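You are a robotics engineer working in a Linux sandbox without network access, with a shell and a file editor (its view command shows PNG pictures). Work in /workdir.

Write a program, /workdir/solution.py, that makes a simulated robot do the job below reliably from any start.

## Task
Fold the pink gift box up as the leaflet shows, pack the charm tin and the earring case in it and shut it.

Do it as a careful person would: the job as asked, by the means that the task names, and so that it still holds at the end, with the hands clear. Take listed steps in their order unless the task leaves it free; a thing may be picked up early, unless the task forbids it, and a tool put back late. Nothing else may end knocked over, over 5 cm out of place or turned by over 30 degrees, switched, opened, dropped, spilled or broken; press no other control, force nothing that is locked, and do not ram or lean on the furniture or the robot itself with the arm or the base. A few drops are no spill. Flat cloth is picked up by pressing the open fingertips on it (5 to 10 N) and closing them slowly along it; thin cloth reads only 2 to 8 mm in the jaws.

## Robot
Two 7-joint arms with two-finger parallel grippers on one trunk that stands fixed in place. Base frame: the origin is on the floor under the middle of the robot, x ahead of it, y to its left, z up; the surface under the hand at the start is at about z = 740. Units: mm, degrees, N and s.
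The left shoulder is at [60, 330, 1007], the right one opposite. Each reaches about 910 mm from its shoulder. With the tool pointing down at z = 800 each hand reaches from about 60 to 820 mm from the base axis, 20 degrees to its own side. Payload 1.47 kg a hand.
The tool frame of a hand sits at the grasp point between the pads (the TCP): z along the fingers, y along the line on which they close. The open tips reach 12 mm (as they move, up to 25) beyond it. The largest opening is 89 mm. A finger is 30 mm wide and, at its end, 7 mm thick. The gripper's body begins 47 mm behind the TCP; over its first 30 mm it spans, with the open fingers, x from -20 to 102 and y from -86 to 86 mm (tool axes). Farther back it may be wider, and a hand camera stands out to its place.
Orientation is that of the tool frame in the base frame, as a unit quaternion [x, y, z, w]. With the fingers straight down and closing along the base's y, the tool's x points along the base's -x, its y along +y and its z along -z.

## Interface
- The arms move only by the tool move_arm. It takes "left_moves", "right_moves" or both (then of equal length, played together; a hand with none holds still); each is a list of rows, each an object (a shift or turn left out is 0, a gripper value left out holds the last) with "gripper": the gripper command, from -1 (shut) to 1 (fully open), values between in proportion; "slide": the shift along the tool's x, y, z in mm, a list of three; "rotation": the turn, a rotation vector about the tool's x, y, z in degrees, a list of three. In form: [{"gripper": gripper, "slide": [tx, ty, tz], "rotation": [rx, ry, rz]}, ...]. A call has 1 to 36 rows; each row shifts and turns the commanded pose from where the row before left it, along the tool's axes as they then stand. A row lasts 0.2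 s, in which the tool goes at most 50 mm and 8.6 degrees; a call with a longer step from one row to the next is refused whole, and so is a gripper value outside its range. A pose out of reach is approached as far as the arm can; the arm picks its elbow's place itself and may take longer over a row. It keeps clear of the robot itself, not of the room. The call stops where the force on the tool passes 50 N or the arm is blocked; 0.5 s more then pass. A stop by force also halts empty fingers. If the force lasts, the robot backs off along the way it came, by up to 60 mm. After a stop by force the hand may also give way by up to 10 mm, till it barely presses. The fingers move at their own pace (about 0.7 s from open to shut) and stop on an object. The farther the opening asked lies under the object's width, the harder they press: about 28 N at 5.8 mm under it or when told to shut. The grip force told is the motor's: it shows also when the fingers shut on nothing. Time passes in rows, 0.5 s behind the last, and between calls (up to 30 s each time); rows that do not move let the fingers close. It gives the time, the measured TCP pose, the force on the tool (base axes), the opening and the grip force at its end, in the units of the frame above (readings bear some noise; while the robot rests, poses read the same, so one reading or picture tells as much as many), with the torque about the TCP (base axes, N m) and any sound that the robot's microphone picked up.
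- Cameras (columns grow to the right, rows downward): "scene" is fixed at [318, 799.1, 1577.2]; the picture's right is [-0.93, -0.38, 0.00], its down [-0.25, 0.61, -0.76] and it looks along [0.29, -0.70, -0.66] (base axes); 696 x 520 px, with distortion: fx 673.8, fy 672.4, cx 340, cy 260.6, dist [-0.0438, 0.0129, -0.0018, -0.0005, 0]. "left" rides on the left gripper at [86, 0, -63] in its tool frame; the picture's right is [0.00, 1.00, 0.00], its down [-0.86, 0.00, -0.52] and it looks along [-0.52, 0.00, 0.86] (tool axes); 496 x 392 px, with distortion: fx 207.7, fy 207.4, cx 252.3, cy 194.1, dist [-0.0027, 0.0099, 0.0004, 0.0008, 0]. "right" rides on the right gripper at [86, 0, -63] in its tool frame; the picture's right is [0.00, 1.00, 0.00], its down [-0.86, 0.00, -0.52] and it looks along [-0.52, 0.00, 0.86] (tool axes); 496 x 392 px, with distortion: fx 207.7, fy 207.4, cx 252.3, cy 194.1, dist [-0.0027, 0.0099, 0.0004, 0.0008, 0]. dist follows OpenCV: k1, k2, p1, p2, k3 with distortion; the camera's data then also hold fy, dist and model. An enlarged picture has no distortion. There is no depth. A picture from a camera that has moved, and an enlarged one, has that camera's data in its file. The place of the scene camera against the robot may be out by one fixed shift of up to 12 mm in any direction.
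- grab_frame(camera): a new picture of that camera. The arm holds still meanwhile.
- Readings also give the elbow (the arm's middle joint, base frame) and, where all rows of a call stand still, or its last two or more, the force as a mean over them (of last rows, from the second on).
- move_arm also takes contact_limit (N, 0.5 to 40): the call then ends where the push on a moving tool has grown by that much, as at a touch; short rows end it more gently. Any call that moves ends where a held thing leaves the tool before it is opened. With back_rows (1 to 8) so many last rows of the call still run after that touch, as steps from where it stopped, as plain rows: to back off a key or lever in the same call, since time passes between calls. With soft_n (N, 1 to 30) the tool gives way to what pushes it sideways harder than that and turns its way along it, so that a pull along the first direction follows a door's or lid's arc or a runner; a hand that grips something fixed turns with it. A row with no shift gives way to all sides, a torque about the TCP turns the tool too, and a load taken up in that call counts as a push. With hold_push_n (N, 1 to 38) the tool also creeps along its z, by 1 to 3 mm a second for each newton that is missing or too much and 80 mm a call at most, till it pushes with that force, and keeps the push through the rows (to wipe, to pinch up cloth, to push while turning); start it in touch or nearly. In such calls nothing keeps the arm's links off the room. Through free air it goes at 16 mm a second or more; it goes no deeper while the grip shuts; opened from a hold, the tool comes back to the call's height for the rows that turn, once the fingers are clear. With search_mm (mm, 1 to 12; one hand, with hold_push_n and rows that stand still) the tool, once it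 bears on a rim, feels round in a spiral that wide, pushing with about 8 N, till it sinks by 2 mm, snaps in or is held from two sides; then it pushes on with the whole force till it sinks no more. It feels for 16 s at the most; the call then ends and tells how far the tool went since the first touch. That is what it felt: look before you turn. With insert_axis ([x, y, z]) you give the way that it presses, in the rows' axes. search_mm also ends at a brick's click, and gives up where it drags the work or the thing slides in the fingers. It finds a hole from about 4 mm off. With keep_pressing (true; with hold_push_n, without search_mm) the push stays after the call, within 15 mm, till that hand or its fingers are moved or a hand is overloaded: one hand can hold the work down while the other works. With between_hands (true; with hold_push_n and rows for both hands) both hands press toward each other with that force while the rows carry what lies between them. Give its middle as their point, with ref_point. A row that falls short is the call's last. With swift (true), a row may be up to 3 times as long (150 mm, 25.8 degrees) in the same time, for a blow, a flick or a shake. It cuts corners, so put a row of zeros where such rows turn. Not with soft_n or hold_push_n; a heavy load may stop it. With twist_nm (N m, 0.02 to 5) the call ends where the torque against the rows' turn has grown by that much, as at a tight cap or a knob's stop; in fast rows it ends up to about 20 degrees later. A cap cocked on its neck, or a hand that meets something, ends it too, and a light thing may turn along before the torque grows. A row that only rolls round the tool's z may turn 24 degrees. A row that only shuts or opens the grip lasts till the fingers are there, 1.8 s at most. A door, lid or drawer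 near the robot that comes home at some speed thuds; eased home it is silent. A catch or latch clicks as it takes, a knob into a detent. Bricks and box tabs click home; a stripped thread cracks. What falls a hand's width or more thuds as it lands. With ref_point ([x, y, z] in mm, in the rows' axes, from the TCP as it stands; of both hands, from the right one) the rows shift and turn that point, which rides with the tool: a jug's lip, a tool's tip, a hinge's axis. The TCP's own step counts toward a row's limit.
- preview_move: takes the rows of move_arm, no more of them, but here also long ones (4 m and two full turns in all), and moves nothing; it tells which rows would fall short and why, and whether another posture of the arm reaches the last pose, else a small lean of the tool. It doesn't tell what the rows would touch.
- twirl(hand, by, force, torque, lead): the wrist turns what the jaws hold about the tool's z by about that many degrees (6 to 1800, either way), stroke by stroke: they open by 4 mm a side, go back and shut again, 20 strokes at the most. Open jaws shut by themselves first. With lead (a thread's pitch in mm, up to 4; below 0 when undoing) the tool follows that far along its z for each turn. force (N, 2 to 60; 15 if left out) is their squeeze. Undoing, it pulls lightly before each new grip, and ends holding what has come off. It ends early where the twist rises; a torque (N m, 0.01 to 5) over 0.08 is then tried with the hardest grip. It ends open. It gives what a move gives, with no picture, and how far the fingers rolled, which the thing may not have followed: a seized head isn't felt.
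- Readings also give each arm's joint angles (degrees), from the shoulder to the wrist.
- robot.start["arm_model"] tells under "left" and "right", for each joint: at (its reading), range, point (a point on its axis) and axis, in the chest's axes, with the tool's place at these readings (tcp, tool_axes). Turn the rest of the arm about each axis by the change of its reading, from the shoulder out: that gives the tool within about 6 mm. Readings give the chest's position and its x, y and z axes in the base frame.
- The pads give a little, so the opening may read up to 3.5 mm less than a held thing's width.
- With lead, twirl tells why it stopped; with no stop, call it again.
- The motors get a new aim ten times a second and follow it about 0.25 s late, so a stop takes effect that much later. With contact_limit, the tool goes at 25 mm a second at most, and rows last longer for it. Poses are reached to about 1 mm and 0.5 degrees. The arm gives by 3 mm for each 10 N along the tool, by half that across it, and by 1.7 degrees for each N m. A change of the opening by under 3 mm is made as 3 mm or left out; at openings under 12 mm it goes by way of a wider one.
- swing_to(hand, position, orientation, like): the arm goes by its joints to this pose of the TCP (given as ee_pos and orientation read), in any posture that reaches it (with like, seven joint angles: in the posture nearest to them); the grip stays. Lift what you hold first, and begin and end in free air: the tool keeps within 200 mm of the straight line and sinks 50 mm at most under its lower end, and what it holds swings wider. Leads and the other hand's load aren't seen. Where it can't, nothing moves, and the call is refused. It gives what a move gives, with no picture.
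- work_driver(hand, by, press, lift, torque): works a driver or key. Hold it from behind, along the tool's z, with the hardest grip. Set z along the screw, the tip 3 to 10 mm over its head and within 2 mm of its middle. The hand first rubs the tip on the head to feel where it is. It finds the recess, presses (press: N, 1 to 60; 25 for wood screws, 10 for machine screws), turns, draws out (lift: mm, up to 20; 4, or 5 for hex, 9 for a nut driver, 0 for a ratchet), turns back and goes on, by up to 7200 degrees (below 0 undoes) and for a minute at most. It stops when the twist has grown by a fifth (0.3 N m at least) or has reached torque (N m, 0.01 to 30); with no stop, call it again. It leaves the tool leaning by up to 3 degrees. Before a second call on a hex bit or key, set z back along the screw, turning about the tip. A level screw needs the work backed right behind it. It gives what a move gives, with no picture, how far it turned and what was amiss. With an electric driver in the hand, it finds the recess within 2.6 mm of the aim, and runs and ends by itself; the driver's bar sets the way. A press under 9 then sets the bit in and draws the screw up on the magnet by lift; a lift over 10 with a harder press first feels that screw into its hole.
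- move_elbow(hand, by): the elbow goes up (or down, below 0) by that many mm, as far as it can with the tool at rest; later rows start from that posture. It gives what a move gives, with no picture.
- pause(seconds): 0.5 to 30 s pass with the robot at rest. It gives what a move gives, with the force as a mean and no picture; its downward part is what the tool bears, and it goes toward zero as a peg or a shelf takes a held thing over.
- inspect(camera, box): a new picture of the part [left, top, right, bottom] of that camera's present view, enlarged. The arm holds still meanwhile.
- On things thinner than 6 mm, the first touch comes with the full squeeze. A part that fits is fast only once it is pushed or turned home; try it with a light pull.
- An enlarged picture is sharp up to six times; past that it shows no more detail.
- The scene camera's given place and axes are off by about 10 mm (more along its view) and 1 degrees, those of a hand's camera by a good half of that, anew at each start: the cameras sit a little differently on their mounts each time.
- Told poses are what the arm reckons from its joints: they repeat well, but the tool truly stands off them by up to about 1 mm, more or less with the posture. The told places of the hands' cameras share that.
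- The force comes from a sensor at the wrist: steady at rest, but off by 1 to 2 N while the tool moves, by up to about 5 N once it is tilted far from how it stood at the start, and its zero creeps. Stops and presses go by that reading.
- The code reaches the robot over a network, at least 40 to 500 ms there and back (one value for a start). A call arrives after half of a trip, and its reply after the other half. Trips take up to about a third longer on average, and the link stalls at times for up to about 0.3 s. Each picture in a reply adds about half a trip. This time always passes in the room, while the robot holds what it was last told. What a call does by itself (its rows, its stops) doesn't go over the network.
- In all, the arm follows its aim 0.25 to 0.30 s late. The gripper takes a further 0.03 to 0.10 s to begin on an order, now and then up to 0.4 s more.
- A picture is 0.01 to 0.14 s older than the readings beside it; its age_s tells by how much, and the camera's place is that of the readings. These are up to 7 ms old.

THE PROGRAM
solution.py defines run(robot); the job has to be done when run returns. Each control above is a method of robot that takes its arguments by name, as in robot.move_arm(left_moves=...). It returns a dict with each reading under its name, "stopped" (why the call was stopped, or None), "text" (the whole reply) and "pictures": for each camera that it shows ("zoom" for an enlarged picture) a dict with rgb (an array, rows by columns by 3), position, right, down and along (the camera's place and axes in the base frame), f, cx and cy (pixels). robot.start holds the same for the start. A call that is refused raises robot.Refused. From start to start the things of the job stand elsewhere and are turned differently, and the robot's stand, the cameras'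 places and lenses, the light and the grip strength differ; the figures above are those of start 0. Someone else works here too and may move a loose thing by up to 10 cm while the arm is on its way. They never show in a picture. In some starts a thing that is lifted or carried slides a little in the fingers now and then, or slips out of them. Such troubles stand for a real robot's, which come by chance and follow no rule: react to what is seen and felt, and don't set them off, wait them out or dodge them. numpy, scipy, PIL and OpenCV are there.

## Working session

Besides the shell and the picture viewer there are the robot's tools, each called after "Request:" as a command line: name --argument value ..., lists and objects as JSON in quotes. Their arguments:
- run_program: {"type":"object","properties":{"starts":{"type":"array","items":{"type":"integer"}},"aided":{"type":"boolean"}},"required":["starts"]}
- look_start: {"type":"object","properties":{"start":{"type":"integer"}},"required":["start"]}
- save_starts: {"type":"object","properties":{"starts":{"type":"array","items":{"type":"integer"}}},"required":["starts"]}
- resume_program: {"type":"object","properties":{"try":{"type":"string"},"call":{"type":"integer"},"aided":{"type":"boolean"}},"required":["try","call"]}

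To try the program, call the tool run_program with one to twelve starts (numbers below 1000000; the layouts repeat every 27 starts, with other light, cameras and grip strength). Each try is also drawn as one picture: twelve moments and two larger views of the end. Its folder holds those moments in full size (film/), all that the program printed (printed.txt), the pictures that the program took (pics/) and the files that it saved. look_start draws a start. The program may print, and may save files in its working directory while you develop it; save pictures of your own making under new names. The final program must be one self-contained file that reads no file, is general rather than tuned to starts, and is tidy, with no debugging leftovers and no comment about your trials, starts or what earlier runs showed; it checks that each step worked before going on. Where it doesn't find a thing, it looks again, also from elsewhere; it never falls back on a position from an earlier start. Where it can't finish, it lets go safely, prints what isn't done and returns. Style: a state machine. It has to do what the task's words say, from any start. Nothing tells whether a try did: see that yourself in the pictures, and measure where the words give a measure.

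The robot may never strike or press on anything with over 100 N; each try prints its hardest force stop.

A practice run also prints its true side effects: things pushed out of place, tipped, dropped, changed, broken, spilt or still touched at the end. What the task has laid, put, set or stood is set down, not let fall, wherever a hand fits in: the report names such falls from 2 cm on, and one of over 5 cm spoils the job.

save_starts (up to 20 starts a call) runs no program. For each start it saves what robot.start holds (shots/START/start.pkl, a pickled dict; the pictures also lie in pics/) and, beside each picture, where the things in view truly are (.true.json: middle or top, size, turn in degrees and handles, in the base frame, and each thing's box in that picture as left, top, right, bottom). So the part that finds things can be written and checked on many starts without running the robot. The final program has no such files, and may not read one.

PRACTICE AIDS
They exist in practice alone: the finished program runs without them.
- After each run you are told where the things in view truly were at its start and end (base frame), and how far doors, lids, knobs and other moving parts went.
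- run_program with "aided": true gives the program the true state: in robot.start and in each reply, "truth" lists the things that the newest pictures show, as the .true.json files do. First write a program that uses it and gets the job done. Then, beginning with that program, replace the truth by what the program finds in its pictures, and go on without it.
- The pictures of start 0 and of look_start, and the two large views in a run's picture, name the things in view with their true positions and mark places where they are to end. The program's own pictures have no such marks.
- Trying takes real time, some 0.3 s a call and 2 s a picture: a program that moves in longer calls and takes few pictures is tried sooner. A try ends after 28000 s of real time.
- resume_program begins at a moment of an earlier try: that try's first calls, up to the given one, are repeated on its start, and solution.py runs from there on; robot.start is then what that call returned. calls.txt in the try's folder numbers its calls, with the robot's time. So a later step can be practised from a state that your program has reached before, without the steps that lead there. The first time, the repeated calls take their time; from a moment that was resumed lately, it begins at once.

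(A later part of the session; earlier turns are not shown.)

View /workdir/my/scenes1.jpg

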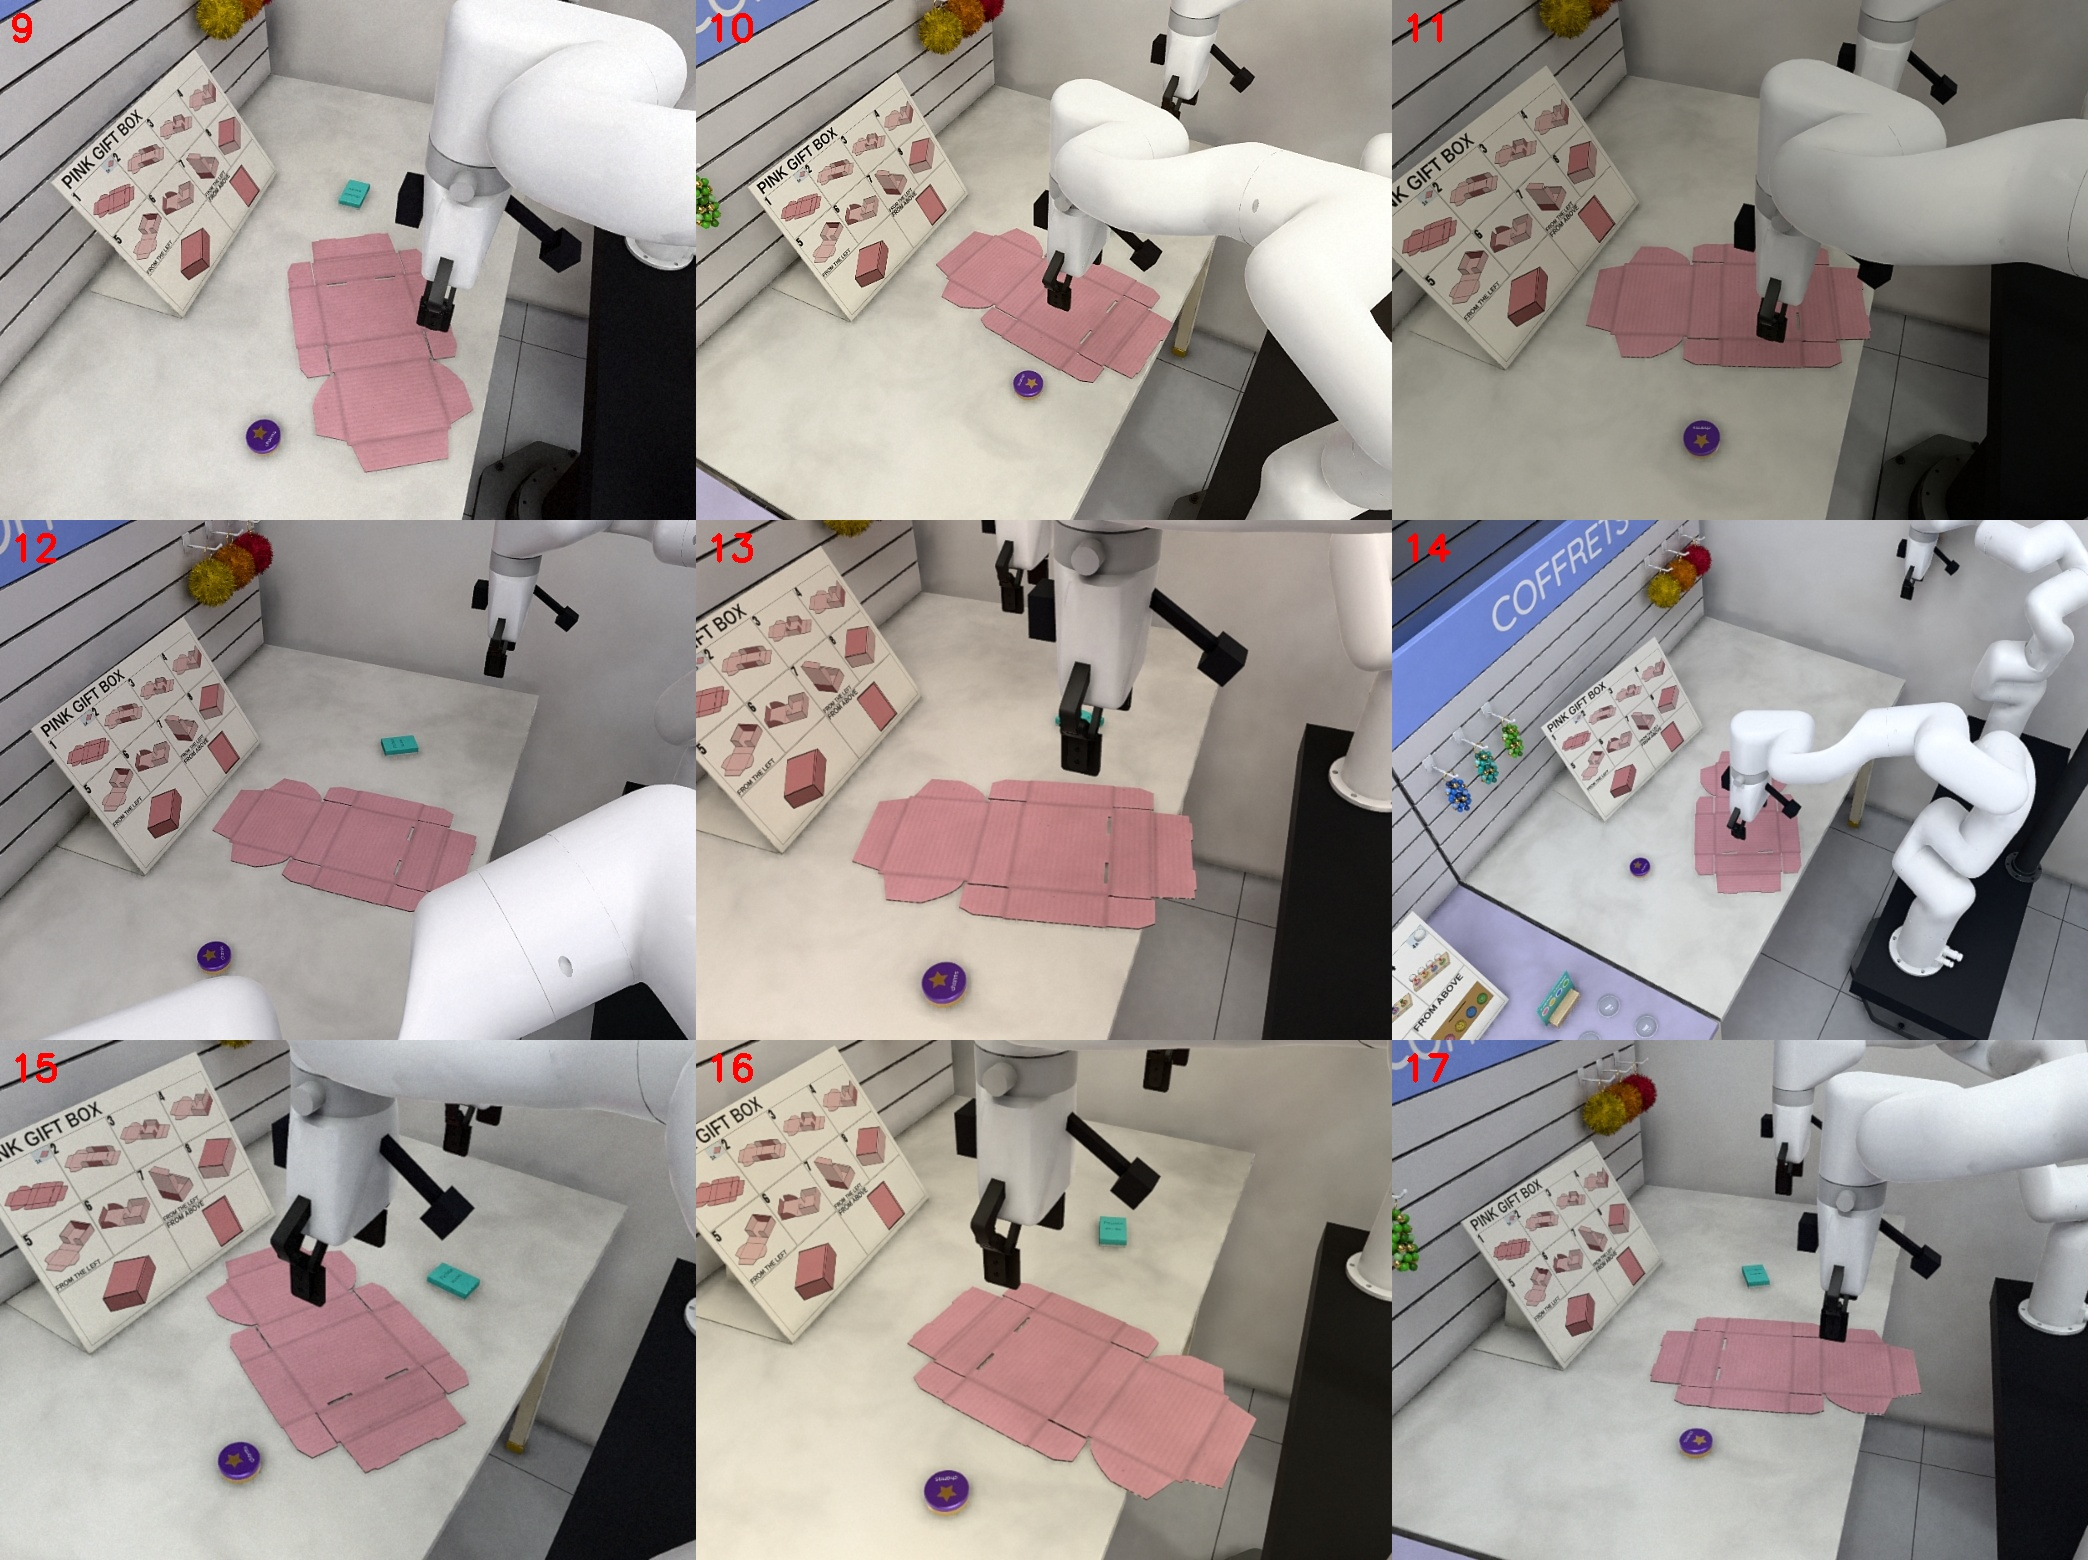

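```bash
cd /workdir; python3 -c "
import json
for i in (1,23):
    t=json.load(open(f'shots/{i}/pics/000_scene.true.json'))['things']
    for x in t: print(x)
    print()
"
```

```text
{'name': 'pink gift box', 'centre': [537.0, -32.0, 741.0], 'size': [163.0, 133.0, 3.0], 'yaw': -117.0, 'tilt': 0, 'foot_top_z': [740.0, 743.0], 'box': [229, 260, 337, 348]}
{'name': 'charm tin', 'centre': [664.0, 202.0, 748.0], 'size': [50.0, 50.0, 17.0], 'yaw': 140.0, 'tilt': 0, 'foot_top_z': [740.0, 757.0], 'box': [327, 194, 351, 216]}
{'name': 'pink gift box inside', 'top': [538.0, -33.0, 743.0], 'size': [136.0, 96.0], 'yaw': -117.0}
{'name': 'earring case', 'centre': [655.0, -305.0, 748.0], 'size': [46.0, 70.0, 17.0], 'yaw': -122.0, 'tilt': 0, 'foot_top_z': [740.0, 757.0], 'box': [353, 410, 411, 460]}
{'name': 'pink gift box right side', 'centre': [489.0, -128.0, 741.0], 'moves': 'turns', 'axis': [-0.89, 0.45, 0.0], 'pivot': [500.0, -105.0, 741.0], 'now': -0.0, 'shut_open': [90.0, 0.0], 'box': [217, 327, 302, 373]}
{'name': 'pink gift box right front ear', 'centre': [406.0, -86.0, 741.0], 'handles': [[388.0, -72.0, 741.0]], 'moves': 'turns', 'axis': [0.45, 0.89, 0.0], 'pivot': [432.0, -100.0, 741.0], 'now': -0.0, 'shut_open': [90.0, 0.0], 'box': [188, 318, 230, 350]}
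{'name': 'capsule sign', 'centre': [690.0, 610.0, 788.0], 'size': [100.0, 3.0, 85.0], 'yaw': -90.0, 'tilt': 0, 'foot_top_z': [746.0, 831.0], 'box': [323, 63, 330, 113]}
{'name': 'pink gift box right back ear', 'centre': [571.0, -169.0, 741.0], 'handles': [[592.0, -175.0, 741.0]], 'moves': 'turns', 'axis': [-0.45, -0.89, 0.0], 'pivot': [545.0, -157.0, 741.0], 'now': 0.0, 'shut_open': [90.0, 0.0], 'box': [291, 348, 336, 378]}
{'name': 'sign rest', 'centre': [690.0, 610.0, 751.0], 'size': [80.0, 50.0, 22.0], 'yaw': -90.0, 'tilt': 0, 'foot_top_z': [740.0, 762.0], 'box': [316, 90, 338, 114]}
{'name': 'pink gift box front wall', 'centre': [454.0, 9.0, 741.0], 'moves': 'turns', 'axis': [0.45, 0.89, 0.0], 'pivot': [477.0, -2.0, 741.0], 'now': -0.0, 'shut_open': [90.0, 0.0], 'box': [202, 253, 269, 327]}
{'name': 'pink gift box wall top', 'centre': [429.0, 22.0, 741.0], 'moves': 'turns', 'axis': [0.45, 0.89, 0.0], 'pivot': [432.0, 21.0, 741.0], 'now': -0.0, 'shut_open': [90.0, 0.0], 'box': [200, 254, 244, 317]}
{'name': 'pink gift box inner wall', 'centre': [403.0, 35.0, 741.0], 'handles': [[388.0, 43.0, 741.0]], 'moves': 'turns', 'axis': [0.45, 0.89, 0.0], 'pivot': [426.0, 24.0, 741.0], 'now': -0.0, 'shut_open': [90.0, 0.0], 'box': [175, 248, 240, 316]}
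{'name': 'pink gift box back wall', 'centre': [619.0, -74.0, 741.0], 'moves': 'turns', 'axis': [-0.45, -0.89, 0.0], 'pivot': [596.0, -62.0, 741.0], 'now': -0.0, 'shut_open': [90.0, 0.0], 'box': [304, 277, 364, 357]}
{'name': 'pink gift box right lid wing', 'centre': [657.0, -200.0, 741.0], 'handles': [[660.0, -220.0, 741.0]], 'moves': 'turns', 'axis': [-0.89, 0.45, 0.0], 'pivot': [663.0, -181.0, 741.0], 'now': 0.0, 'shut_open': [90.0, 0.0], 'box': [337, 355, 405, 394]}
{'name': 'pink gift box lid', 'centre': [697.0, -113.0, 741.0], 'moves': 'turns', 'axis': [-0.45, -0.89, 0.0], 'pivot': [642.0, -85.0, 741.0], 'now': -0.0, 'shut_open': [90.0, 0.0], 'box': [335, 286, 431, 376]}
{'name': 'pink gift box left side', 'centre': [585.0, 64.0, 741.0], 'moves': 'turns', 'axis': [0.89, -0.45, 0.0], 'pivot': [573.0, 41.0, 741.0], 'now': -0.0, 'shut_open': [90.0, 0.0], 'box': [271, 242, 343, 277]}

{'name': 'pink gift box', 'centre': [552.0, 80.0, 741.0], 'size': [163.0, 133.0, 3.0], 'yaw': -93.0, 'tilt': 0, 'foot_top_z': [740.0, 743.0], 'box': [322, 281, 441, 377]}
{'name': 'charm tin', 'centre': [572.0, 283.0, 748.0], 'size': [50.0, 50.0, 17.0], 'yaw': 99.0, 'tilt': 0, 'foot_top_z': [740.0, 757.0], 'box': [317, 414, 361, 457]}
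{'name': 'pink gift box inside', 'top': [553.0, 80.0, 743.0], 'size': [136.0, 96.0], 'yaw': -93.0}
{'name': 'earring case', 'centre': [591.0, -127.0, 748.0], 'size': [46.0, 70.0, 17.0], 'yaw': -31.0, 'tilt': 0, 'foot_top_z': [740.0, 757.0], 'box': [359, 220, 407, 255]}
{'name': 'pink gift box right front ear', 'centre': [454.0, -23.0, 741.0], 'handles': [[432.0, -17.0, 741.0]], 'moves': 'turns', 'axis': [0.05, 1.0, 0.0], 'pivot': [483.0, -25.0, 741.0], 'now': -0.0, 'shut_open': [90.0, 0.0], 'box': [440, 276, 469, 300]}
{'name': 'pink gift box right side', 'centre': [547.0, -27.0, 741.0], 'moves': 'turns', 'axis': [-1.0, 0.05, 0.0], 'pivot': [548.0, -2.0, 741.0], 'now': -0.0, 'shut_open': [90.0, 0.0], 'box': [356, 263, 445, 296]}
{'name': 'pink gift box left front ear', 'centre': [465.0, 191.0, 741.0], 'handles': [[441.0, 182.0, 741.0]], 'moves': 'turns', 'axis': [0.05, 1.0, 0.0], 'pivot': [494.0, 190.0, 741.0], 'now': -0.0, 'shut_open': [90.0, 0.0], 'box': [414, 377, 467, 412]}
{'name': 'pink gift box left side', 'centre': [557.0, 187.0, 741.0], 'moves': 'turns', 'axis': [1.0, -0.05, 0.0], 'pivot': [556.0, 161.0, 741.0], 'now': -0.0, 'shut_open': [90.0, 0.0], 'box': [312, 356, 421, 406]}
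{'name': 'pink gift box front wall', 'centre': [460.0, 84.0, 741.0], 'moves': 'turns', 'axis': [0.05, 1.0, 0.0], 'pivot': [485.0, 83.0, 741.0], 'now': -0.0, 'shut_open': [90.0, 0.0], 'box': [423, 297, 472, 385]}
{'name': 'pink gift box wall top', 'centre': [431.0, 86.0, 741.0], 'moves': 'turns', 'axis': [0.05, 1.0, 0.0], 'pivot': [434.0, 86.0, 741.0], 'now': -0.0, 'shut_open': [90.0, 0.0], 'box': [464, 325, 477, 383]}
{'name': 'pink gift box inner wall', 'centre': [402.0, 87.0, 741.0], 'handles': [[385.0, 88.0, 741.0]], 'moves': 'turns', 'axis': [0.05, 1.0, 0.0], 'pivot': [427.0, 86.0, 741.0], 'now': -0.0, 'shut_open': [90.0, 0.0], 'box': [469, 310, 516, 390]}
{'name': 'pink gift box right back ear', 'centre': [638.0, -31.0, 741.0], 'handles': [[660.0, -28.0, 741.0]], 'moves': 'turns', 'axis': [-0.05, -1.0, 0.0], 'pivot': [610.0, -31.0, 741.0], 'now': 0.0, 'shut_open': [90.0, 0.0], 'box': [320, 260, 364, 282]}
{'name': 'pink gift box left back ear', 'centre': [649.0, 182.0, 741.0], 'handles': [[670.0, 171.0, 741.0]], 'moves': 'turns', 'axis': [-0.05, -1.0, 0.0], 'pivot': [620.0, 184.0, 741.0], 'now': 0.0, 'shut_open': [90.0, 0.0], 'box': [273, 349, 324, 384]}
{'name': 'pink gift box back wall', 'centre': [644.0, 75.0, 741.0], 'moves': 'turns', 'axis': [-0.05, -1.0, 0.0], 'pivot': [618.0, 77.0, 741.0], 'now': -0.0, 'shut_open': [90.0, 0.0], 'box': [285, 277, 354, 357]}
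{'name': 'pink gift box right lid wing', 'centre': [729.0, -25.0, 741.0], 'handles': [[740.0, -41.0, 741.0]], 'moves': 'turns', 'axis': [-1.0, 0.05, 0.0], 'pivot': [727.0, -6.0, 741.0], 'now': 0.0, 'shut_open': [90.0, 0.0], 'box': [251, 253, 317, 277]}
{'name': 'pink gift box lid', 'centre': [731.0, 71.0, 741.0], 'moves': 'turns', 'axis': [-0.05, -1.0, 0.0], 'pivot': [669.0, 74.0, 741.0], 'now': -0.0, 'shut_open': [90.0, 0.0], 'box': [203, 266, 321, 348]}
```

```bash
cd /workdir; cat > solution.py <<'EOF'
import os, sys, json
import numpy as np
def run(robot):
    print(os.getcwd(), sys.version, __file__ if '__file__' in globals() else None)
    print(os.listdir('.'))
    try: print(os.listdir('/workdir'))
    except Exception as e: print(e)
    print(json.dumps(robot.start.get('truth'), default=str))
    for box in ([0,40,280,340],[0,100,110,210],[60,70,170,180],[110,50,220,160],[0,170,110,280],[60,150,170,260],[120,110,230,220],[160,80,270,190],[70,210,180,320],[150,130,260,240]):
        r=robot.inspect(camera='scene', box=box)
        print({k:(v if k!='rgb' else v.shape) for k,v in r['pictures']['zoom'].items()})
    print(r['text'])
    print(r.keys())
EOF
```

```text
(no output)
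```

Request:
run_program --starts '[15]' --aided true

```text
start 15: the program ran to its end; ended at 3 s after 10 calls; force stops 0; side effects: none; picture: runs/003_start15/film.png
truly, at the start (base frame, mm): pink gift box middle [503.0, 45.0, 741.0], turned -117.0 degrees; charm tin middle [514.0, 266.0, 748.0], turned -28.0 degrees; pink gift box inside top [505.0, 45.0, 743.0], turned -117.0 degrees; earring case middle [449.0, -184.0, 748.0], turned -95.0 degrees; pink gift box right side middle [455.0, -50.0, 741.0], turned to -0.0 degrees (shut 90.0, open 0.0); pink gift box right back ear middle [537.0, -91.0, 741.0], turned to 0.0 degrees (shut 90.0, open 0.0); pink gift box right front ear middle [373.0, -8.0, 741.0], turned to -0.0 degrees (shut 90.0, open 0.0); pink gift box left front ear middle [469.0, 183.0, 741.0], turned to -0.0 degrees (shut 90.0, open 0.0); pink gift box inner wall middle [370.0, 113.0, 741.0], turned to -0.0 degrees (shut 90.0, open 0.0); pink gift box wall top middle [395.0, 100.0, 741.0], turned to -0.0 degrees (shut 90.0, open 0.0); pink gift box right lid wing middle [623.0, -122.0, 741.0], turned to 0.0 degrees (shut 90.0, open 0.0); pink gift box front wall middle [421.0, 87.0, 741.0], turned to -0.0 degrees (shut 90.0, open 0.0); pink gift box back wall middle [586.0, 4.0, 741.0], turned to -0.0 degrees (shut 90.0, open 0.0); pink gift box left side middle [552.0, 141.0, 741.0], turned to -0.0 degrees (shut 90.0, open 0.0); pink gift box lid middle [663.0, -35.0, 741.0], turned to -0.0 degrees (shut 90.0, open 0.0); pink gift box left back ear middle [634.0, 100.0, 741.0], turned to 0.0 degrees (shut 90.0, open 0.0)
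truly, at the end (base frame, mm): pink gift box middle [503.0, 45.0, 741.0], turned -117.0 degrees; charm tin middle [514.0, 266.0, 748.0], turned -28.0 degrees; pink gift box inside top [505.0, 45.0, 743.0], turned -117.0 degrees; earring case middle [449.0, -184.0, 748.0], turned -95.0 degrees; pink gift box right side middle [455.0, -50.0, 741.0], turned to -0.0 degrees (shut 90.0, open 0.0); pink gift box right back ear middle [537.0, -91.0, 741.0], turned to 0.0 degrees (shut 90.0, open 0.0); pink gift box right front ear middle [373.0, -8.0, 741.0], turned to -0.0 degrees (shut 90.0, open 0.0); pink gift box left front ear middle [469.0, 183.0, 741.0], turned to -0.0 degrees (shut 90.0, open 0.0); pink gift box inner wall middle [370.0, 113.0, 741.0], turned to -0.0 degrees (shut 90.0, open 0.0); pink gift box wall top middle [395.0, 100.0, 741.0], turned to -0.0 degrees (shut 90.0, open 0.0); pink gift box right lid wing middle [623.0, -122.0, 741.0], turned to 0.0 degrees (shut 90.0, open 0.0); pink gift box front wall middle [421.0, 87.0, 741.0], turned to -0.0 degrees (shut 90.0, open 0.0); pink gift box back wall middle [586.0, 4.0, 741.0], turned to -0.0 degrees (shut 90.0, open 0.0); pink gift box left side middle [552.0, 141.0, 741.0], turned to -0.0 degrees (shut 90.0, open 0.0); pink gift box lid middle [663.0, -35.0, 741.0], turned to -0.0 degrees (shut 90.0, open 0.0); pink gift box left back ear middle [634.0, 100.0, 741.0], turned to 0.0 degrees (shut 90.0, open 0.0)
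truly, parts that move: pink gift box right side turns from 90 (shut) to 0 (open) degrees: -0 at the start, -0 to -0 on the way, -0 at the end; pink gift box right back ear turns from 90 (shut) to 0 (open) degrees: 0 at the start, 0 to 0 on the way, 0 at the end; pink gift box right front ear turns from 90 (shut) to 0 (open) degrees: -0 at the start, -0 to -0 on the way, -0 at the end; pink gift box left front ear turns from 90 (shut) to 0 (open) degrees: -0 at the start, -0 to -0 on the way, -0 at the end; pink gift box inner wall turns from 90 (shut) to 0 (open) degrees: -0 at the start, -0 to -0 on the way, -0 at the end; pink gift box wall top turns from 90 (shut) to 0 (open) degrees: -0 at the start, -0 to -0 on the way, -0 at the end; pink gift box right lid wing turns from 90 (shut) to 0 (open) degrees: 0 at the start, 0 to 0 on the way, 0 at the end; pink gift box front wall turns from 90 (shut) to 0 (open) degrees: -0 at the start, -0 to -0 on the way, -0 at the end
s': 0.069, 'rgb': (517, 696, 3)}
{'position': array([ 177.8,  591.2, 1415.6]), 'right': array([-0.8402, -0.5423,  0.    ]), 'down': array([-0.3585,  0.5554, -0.7503]), 'along': array([ 0.4069, -0.6304, -0.6611]), 'f': 3123.4, 'cx': 1680.3, 'cy': 752.7, 'age_s': 0.084, 'rgb': (517, 696, 3)}
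{'position': array([ 177.8,  591.2, 1415.6]), 'right': array([-0.8402, -0.5423,  0.    ]), 'down': array([-0.3585,  0.5554, -0.7503]), 'along': array([ 0.4069, -0.6304, -0.6611]), 'f': 3125.8, 'cx': 1398.5, 'cy': 892.5, 'age_s': 0.092, 'rgb': (517, 696, 3)}
{'position': array([ 177.8,  591.2, 1415.6]), 'right': array([-0.8402, -0.5423,  0.    ]), 'down': array([-0.3585,  0.5554, -0.7503]), 'along': array([ 0.4069, -0.6304, -0.6611]), 'f': 3125.8, 'cx': 1163.9, 'cy': 985.2, 'age_s': 0.066, 'rgb': (517, 696, 3)}
{'position': array([ 177.8,  591.2, 1415.6]), 'right': array([-0.8402, -0.5423,  0.    ]), 'down': array([-0.3585,  0.5554, -0.7503]), 'along': array([ 0.4069, -0.6304, -0.6611]), 'f': 3128.1, 'cx': 1681.3, 'cy': 424.3, 'age_s': 0.084, 'rgb': (517, 696, 3)}
{'position': array([ 177.8,  591.2, 1415.6]), 'right': array([-0.8402, -0.5423,  0.    ]), 'down': array([-0.3585,  0.5554, -0.7503]), 'along': array([ 0.4069, -0.6304, -0.6611]), 'f': 3139.9, 'cx': 1402.1, 'cy': 519.1, 'age_s': 0.079, 'rgb': (517, 696, 3)}
{'position': array([ 177.8,  591.2, 1415.6]), 'right': array([-0.8402, -0.5423,  0.    ]), 'down': array([-0.3585,  0.5554, -0.7503]), 'along': array([ 0.4069, -0.6304, -0.6611]), 'f': 3142.3, 'cx': 1120.2, 'cy': 706.8, 'age_s': 0.086, 'rgb': (517, 696, 3)}
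{'position': array([ 177.8,  591.2, 1415.6]), 'right': array([-0.8402, -0.5423,  0.    ]), 'down': array([-0.3585,  0.5554, -0.7503]), 'along': array([ 0.4069, -0.6304, -0.6611]), 'f': 3142.3, 'cx': 932.7, 'cy': 847.0, 'age_s': 0.071, 'rgb': (517, 696, 3)}
{'position': array([ 177.8,  591.2, 1415.6]), 'right': array([-0.8402, -0.5423,  0.    ]), 'down': array([-0.3585,  0.5554, -0.7503]), 'along': array([ 0.4069, -0.6304, -0.6611]), 'f': 3139.9, 'cx': 1354.9, 'cy': 236.8, 'age_s': 0.079, 'rgb': (517, 696, 3)}
{'position': array([ 177.8,  591.2, 1415.6]), 'right': array([-0.8402, -0.5423,  0.    ]), 'down': array([-0.3585,  0.5554, -0.7503]), 'along': array([ 0.4069, -0.6304, -0.6611]), 'f': 3149.5, 'cx': 980.8, 'cy': 613.3, 'age_s': 0.087, 'rgb': (517, 696, 3)}
4.67 times; it has an f, cx and cy of its own
dict_keys(['stopped', 'text', '4.67 times; it has an f, cx and cy of its own', 'truth', 'pictures'])
```

```bash
cd /workdir; ls -R runs | head -80; head -c 5000 runs/003_start15/printed.txt; cat runs/003_start15/calls.txt
```

```text
runs:
003_start15

runs/003_start15:
calls.txt
film
film.png
pics
printed.txt
solution.py

runs/003_start15/film:
00_0s.png
01_0s.png
02_0s.png
03_0s.png
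04_0s.png
05_0s.png
06_3s.png
07_3s.png
08_3s.png
09_3s.png
10_3s.png
11_3s.png

runs/003_start15/pics:
000_left.json
000_left.png
000_right.json
000_right.png
000_scene.json
000_scene.png
001_zoom.json
001_zoom.png
002_zoom.json
002_zoom.png
003_zoom.json
003_zoom.png
004_zoom.json
004_zoom.png
005_zoom.json
005_zoom.png
006_zoom.json
006_zoom.png
007_zoom.json
007_zoom.png
008_zoom.json
008_zoom.png
009_zoom.json
009_zoom.png
010_zoom.json
010_zoom.png
/workdir/runs/003_start15 3.13.15 (main, Aug  5 2026, 12:25:43) [GCC 15.3.0] solution.py
['.link', 'solution.py', 'printed.txt', 'pics']
['shots', 'solution.py', 'my', 'pics', 'start0', 'runs']
[{"name": "pink gift box", "centre": [503.0, 45.0, 741.0], "size": [163.0, 133.0, 3.0], "yaw": -117.0, "tilt": 0, "foot_top_z": [740.0, 743.0]}, {"name": "charm tin", "centre": [514.0, 266.0, 748.0], "size": [50.0, 50.0, 17.0], "yaw": -28.0, "tilt": 0, "foot_top_z": [740.0, 757.0]}, {"name": "pink gift box inside", "top": [505.0, 45.0, 743.0], "size": [136.0, 96.0], "yaw": -117.0}, {"name": "earring case", "centre": [449.0, -184.0, 748.0], "size": [46.0, 70.0, 17.0], "yaw": -95.0, "tilt": 0, "foot_top_z": [740.0, 757.0]}, {"name": "pink gift box right side", "centre": [455.0, -50.0, 741.0], "moves": "turns", "axis": [-0.89, 0.45, 0.0], "pivot": [467.0, -27.0, 741.0], "now": -0.0, "shut_open": [90.0, 0.0]}, {"name": "pink gift box right back ear", "centre": [537.0, -91.0, 741.0], "handles": [[559.0, -97.0, 741.0]], "moves": "turns", "axis": [-0.45, -0.89, 0.0], "pivot": [511.0, -79.0, 741.0], "now": 0.0, "shut_open": [90.0, 0.0]}, {"name": "pink gift box right front ear", "centre": [373.0, -8.0, 741.0], "handles": [[354.0, 6.0, 741.0]], "moves": "turns", "axis": [0.45, 0.89, 0.0], "pivot": [398.0, -22.0, 741.0], "now": -0.0, "shut_open":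 [90.0, 0.0]}, {"name": "pink gift box left front ear", "centre": [469.0, 183.0, 741.0], "handles": [[444.0, 184.0, 741.0]], "moves": "turns", "axis": [0.45, 0.89, 0.0], "pivot": [496.0, 170.0, 741.0], "now": -0.0, "shut_open": [90.0, 0.0]}, {"name": "pink gift box inner wall", "centre": [370.0, 113.0, 741.0], "handles": [[355.0, 121.0, 741.0]], "moves": "turns", "axis": [0.45, 0.89, 0.0], "pivot": [392.0, 102.0, 741.0], "now": -0.0, "shut_open": [90.0, 0.0]}, {"name": "pink gift box wall top", "centre": [395.0, 100.0, 741.0], "moves": "turns", "axis": [0.45, 0.89, 0.0], "pivot": [398.0, 98.0, 741.0], "now": -0.0, "shut_open": [90.0, 0.0]}, {"name": "pink gift box right lid wing", "centre": [623.0, -122.0, 741.0], "handles": [[627.0, -142.0, 741.0]], "moves": "turns", "axis": [-0.89, 0.45, 0.0], "pivot": [629.0, -104.0, 741.0], "now": 0.0, "shut_open": [90.0, 0.0]}, {"name": "pink gift box front wall", "centre": [421.0, 87.0, 741.0], "moves": "turns", "axis": [0.45, 0.89, 0.0], "pivot": [444.0, 76.0, 741.0], "now": -0.0, "shut_open": [90.0, 0.0]}, {"name": "pink gift box back wall", "centre": [586.0, 4.0, 741.0], "moves": "turns", "axis": [-0.45, -0.89, 0.0], "pivot": [563.0, 15.0, 741.0], "now": -0.0, "shut_open": [90.0, 0.0]}, {"name": "pink gift box left side", "centre": [552.0, 141.0, 741.0], "moves": "turns", "axis": [0.89, -0.45, 0.0], "pivot": [540.0, 118.0, 741.0], "now": -0.0, "shut_open": [90.0, 0.0]}, {"name": "pink gift box lid", "centre": [663.0, -35.0, 741.0], "moves": "turns", "axis": [-0.45, -0.89, 0.0], "pivot": [608.0, -7.0, 741.0], "now": -0.0, "shut_open": [90.0, 0.0]}, {"name": "pink gift box left back ear", "centre": [634.0, 100.0, 741.0], "handles": [[649.0, 81.0, 741.0]], "moves": "turns", "axis": [-0.45, -0.89, 0.0], "pivot": [608.0, 113.0, 741.0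], "now": 0.0, "shut_open": [90.0, 0.0]}]
{'position': array([ 177.8,  591.2, 1415.6]), 'right': array([-0.8402, -0.5423,  0.    ]), 'down': array([-0.3585,  0.5554, -0.7503]), 'along': array([ 0.4069, -0.6304, -0.6611]), 'f': 1145.2, 'cx': 622.5, 'cy': 379.7, 'age_s': 0.069, 'rgb': (517, 696, 3)}
{'position': array([ 177.8,  591.2, 1415.6]), 'right': array([-0.8402, -0.5423,  0.    ]), 'down': array([-0.3585,  0.5554, -0.7503]), 'along': array([ 0.4069, -0.6304, -0.6611]), 'f': 3123.4, 'cx': 1680.3, 'cy': 752.7, 'age_s': 0.084, 'rgb': (517, 696, 3)}
{'position': array([ 177.8,  591.2, 1415.6]), 'right': array([-0.8402, -0.5423,  0.    ]), 'down': array([-0.3585,  0.5554, -0.7503]), 'along': array([ 0.4069, -0.6304, -0.6611]), 'f': 3125.8, 'cx': 1398.5, 'cy': 892.5, 'age_s': 0.092, 'rgb': (517, 696, 3)}
{'position': array([ 177.8,  591.2, 1415.6]), 'right': array([-0.8402, -0.5423,  0.    ]), 'down': array([-0.3585,  0.5554, -0.7503]), 'along': array([ 0.4069, -0.6304, -0.6611]), 'f': 3125.8, 'cx': 1163.9, 'cy': 985.2, 'age_s': 0.066, 'rgb': (517, 696, 3)}
{'position': array([ 177.8,  591.2, 1415.6]), 'right': array([-0.8402, -0.5423,  0.    ]), 'down': array([-0.3585,  0.5554, -0.7503]), 'along': array([ 0.4069, -0.6304, -0.6611]), 'f': 3128.1, 'cx': 1681.3, 'cy': 424.3, 'age_s': 0.084, 'rgb': (517, 696, 3)}
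{'position': array([ 177.8,  591.2, 1415.6]), 'right': array([-0.8402, -0.5423,  0.    ]), 'down': array([-0.3585,  0.5554, -0.7503]), 'along': array([ 0.4069, -0.6304, -0.6611]), 'f': 3139.9, 'cx': 1402.1, 'cy': 519.1, 'age_s': 0.079, 'rgb': (517, 696, 3)}
{'position': array([ 177.8,  591.2, 1415.6]), 'right': array([-0.8402, -0.5423,  0.    ]), 'down': array([-0.3585,  0.5554, -0.7503]), 'along': array([ 0.4069, -0.6304, -0.6611]), 'f': 3142.3, 'cx': 1120.2, 'cy': 706.8, 'age_s': 0.086, 'rgb': (517, 696, 3)}
{'po1 0.1 s inspect
2 0.4 s inspect
3 0.7 s inspect
4 0.9 s inspect
5 1.1 s inspect
6 1.4 s inspect
7 1.6 s inspect
8 1.9 s inspect
9 2.1 s inspect
10 2.4 s inspect
```

View /workdir/runs/003_start15/pics/001_zoom.png

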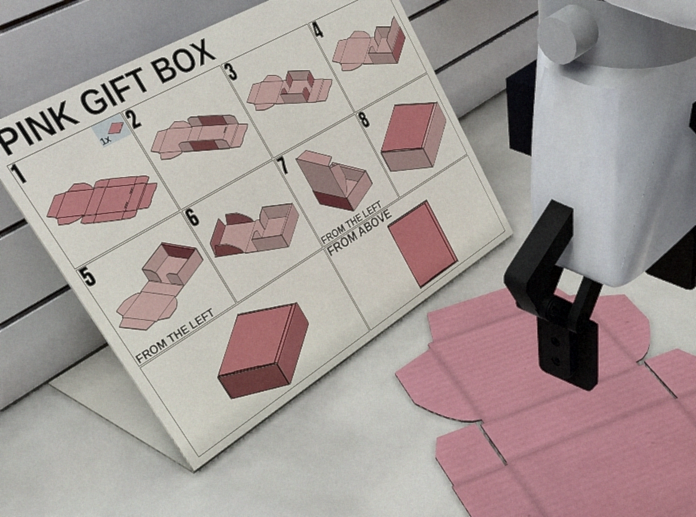

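```bash
cd /workdir; python3 -c "
import cv2,numpy as np
ims=[cv2.imread(f'runs/003_start15/pics/{i:03d}_zoom.png') for i in range(2,11)]
M=np.vstack([np.hstack(ims[r*3:r*3+3]) for r in range(3)])
cv2.imwrite('my/leaf.jpg',M)
"
```

```text
(no output)
```

View /workdir/my/leaf.jpg

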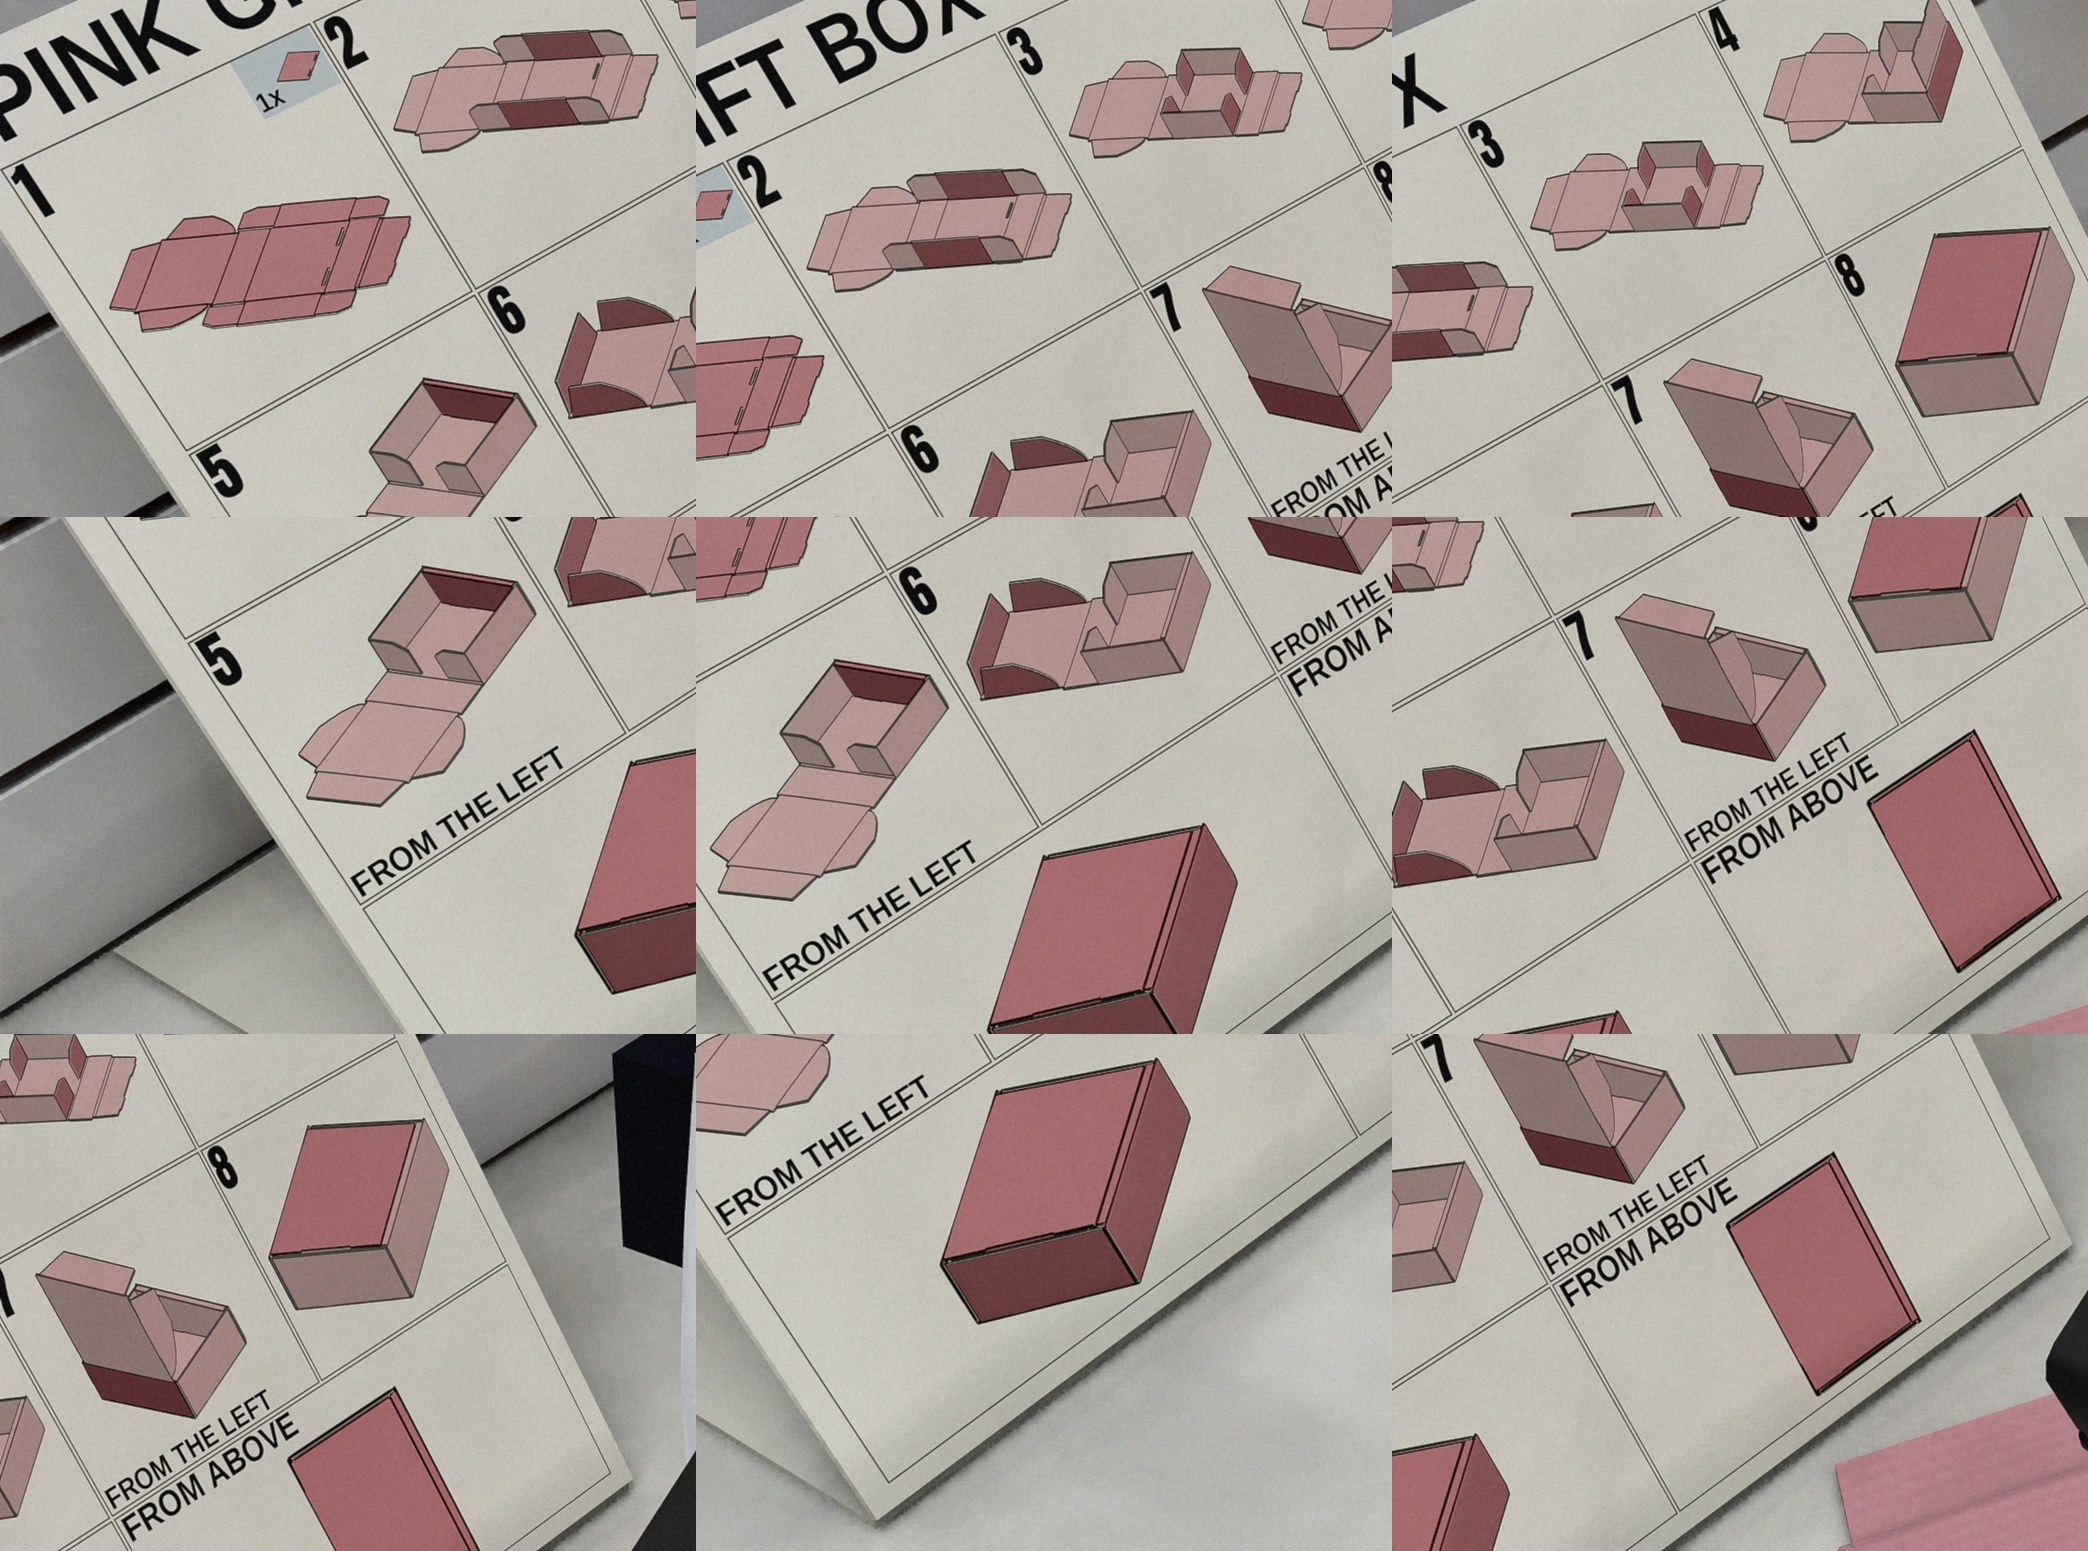

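```bash
cd /workdir
cat > lib.py <<'EOF'
import numpy as np, json, pickle
from scipy.spatial.transform import Rotation as Rot
np.set_printoptions(precision=1, suppress=True, linewidth=160)
def unit(v):
    v=np.array(v,float); return v/np.linalg.norm(v)
def frame(z,x):
    z=unit(z); x=np.array(x,float); x=unit(x-z*(x@z)); return np.column_stack([x,np.cross(z,x),z])
def rz(a): return Rot.from_euler('z',a,degrees=True).as_matrix()
def rax(ax,a): return Rot.from_rotvec(unit(ax)*np.radians(a)).as_matrix()
DOWN=frame([0,0,-1],[-1,0,0])
class Bot:
    def __init__(s,robot):
        s.r=robot; s.cmd={}; s.grip={}; s.last={}; s.truth={}; s.n=0
        s.take(robot.start); s.sync()
        for h in('left','right'): s.grip[h]=None
    def take(s,r):
        s.last.update(r)
        if r.get('truth'):
            for t in r['truth']: s.truth[t['name'].replace('pink gift box','').strip() or 'box']=t
        return r
    def pose(s,h): return np.array(s.last[h+'_ee_pos'],float), Rot.from_quat(s.last[h+'_orientation']).as_matrix()
    def sync(s,*hs):
        for h in hs or ('left','right'): s.cmd[h]=s.pose(h)
    def force(s,h): return np.array(s.last[h+'_ft_force'])
    def rows(s,plans,step=40,turn=8):
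        n=max(len(v) for v in plans.values())
        out={h:[] for h in plans}; cur={h:s.cmd[h] for h in plans}
        for i in range(n):
            tg={}; k=1
            for h,v in plans.items():
                w=v[min(i,len(v)-1)]
                p=cur[h][0] if w[0] is None else np.array(w[0],float); R=cur[h][1] if w[1] is None else w[1]
                rv=Rot.from_matrix(cur[h][1].T@R).as_rotvec()
                tg[h]=(p,R,rv,w[2] if len(w)>2 else None)
                k=max(k,int(np.ceil(np.linalg.norm(p-cur[h][0])/step)),int(np.ceil(np.degrees(np.linalg.norm(rv))/turn)))
            for h,(p,R,rv,g) in tg.items():
                Rc=cur[h][1]; d=(p-cur[h][0])/k
                for j in range(k):
                    row={'slide':[float(x) for x in Rc.T@d],'rotation':[float(x) for x in np.degrees(rv/k)]}
                    if g is not None: row['gripper']=float(g)
                    out[h].append(row); Rc=Rc@Rot.from_rotvec(rv/k).as_matrix()
                cur[h]=(p,R)
        return out,cur
    def move(s,left=None,right=None,step=40,turn=8,**kw):
        plans={h:v for h,v in(('left',left),('right',right)) if v}
        out,cur=s.rows(plans,step,turn)
        n=len(next(iter(out.values())))
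        for a in range(0,n,36):
            r=s.take(s.r.move_arm(**{h+'_moves':v[a:a+36] for h,v in out.items()},**kw)); s.n+=1
            if r['stopped']:
                print('STOPPED',r['stopped']); s.sync(*plans); return r
        s.cmd.update(cur)
        if 'hold_push_n' in kw or 'soft_n' in kw: s.sync(*plans)
        return r
    def preview(s,left=None,right=None):
        plans={h:v for h,v in(('left',left),('right',right)) if v}
        out,cur=s.rows(plans,4000,179)
        return s.r.preview_move(**{h+'_moves':v for h,v in out.items()})
    def grab(s,c): s.n+=1; return s.take(s.r.grab_frame(camera=c))['pictures'][c]
    def zoom(s,c,box): s.n+=1; return s.take(s.r.inspect(camera=c,box=[int(b) for b in box]))['pictures']['zoom']
    def boxframe(s):
        t=s.truth['box']; return np.array([t['centre'][0],t['centre'][1],740.]), rz(t['yaw'])
    def angles(s):
        return ' '.join(f"{''.join(w[0] for w in k.split()).upper() if k!='lid' else 'LID'}={t['now']:.0f}" for k,t in sorted(s.truth.items()) if 'now' in t)
def project(pic,P):
    P=np.atleast_2d(P)-pic['position']; z=P@pic['along']; x=P@pic['right']/z; y=P@pic['down']/z
    if 'dist' in pic:
        k1,k2,p1,p2,k3=pic['dist']; r2=x*x+y*y; f=1+r2*(k1+r2*(k2+r2*k3))
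        x,y=x*f+2*p1*x*y+p2*(r2+2*x*x), y*f+p1*(r2+2*y*y)+2*p2*x*y
    return np.stack([pic['cx']+pic['f']*x,pic['cy']+pic.get('fy',pic['f'])*y],1)
def loadpic(path):
    import cv2
    d=json.load(open(path+'.json')); d={k:(np.array(v) if isinstance(v,list) else v) for k,v in d.items()}
    d['rgb']=cv2.imread(path+'.png')[:,:,::-1].copy(); return d
def rectify(pic,o,ex,ey,xr,yr,res=0.5):
    import cv2
    xs=np.arange(xr[0],xr[1],res); ys=np.arange(yr[1],yr[0],-res)
    X,Y=np.meshgrid(xs,ys); P=o+X.reshape(-1,1)*ex+Y.reshape(-1,1)*ey
    uv=project(pic,P).astype(np.float32).reshape(len(ys),len(xs),2)
    return cv2.remap(pic['rgb'],uv[...,0],uv[...,1],cv2.INTER_CUBIC)
EOF
cat > solution.py <<'EOF'
import sys; sys.path.insert(0,'/workdir')
from lib import *
import time
def run(robot):
    b=Bot(robot); o,B=b.boxframe(); print(o,B)
    t=time.time()
    r=b.move(left=[([350,450,1050],DOWN,-1)])
    print(time.time()-t, r['text'], r.keys(), r.get('pictures',{}).keys())
    # camera looking straight down
    R=rax([0,1,0],31)@DOWN
    print(R)
    cam=np.array([86,0,-63.])
    for c in ([480,80,1100],[700,80,1100]):
        p=np.array(c)-R@cam
        r=b.move(right=[(p,R,1)]); print(time.time()-t,p,r['text'])
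        pic=b.grab('right')
        for (u0,v0) in ((152,120),(252,120),(152,190),(252,190)):
            b.zoom('right',[u0-5,v0-5,u0+105,v0+82])
    print(time.time()-t)
    print(b.preview(left=[([550,100,760],DOWN)])['text'])
EOF
```

```text
(no output)
```

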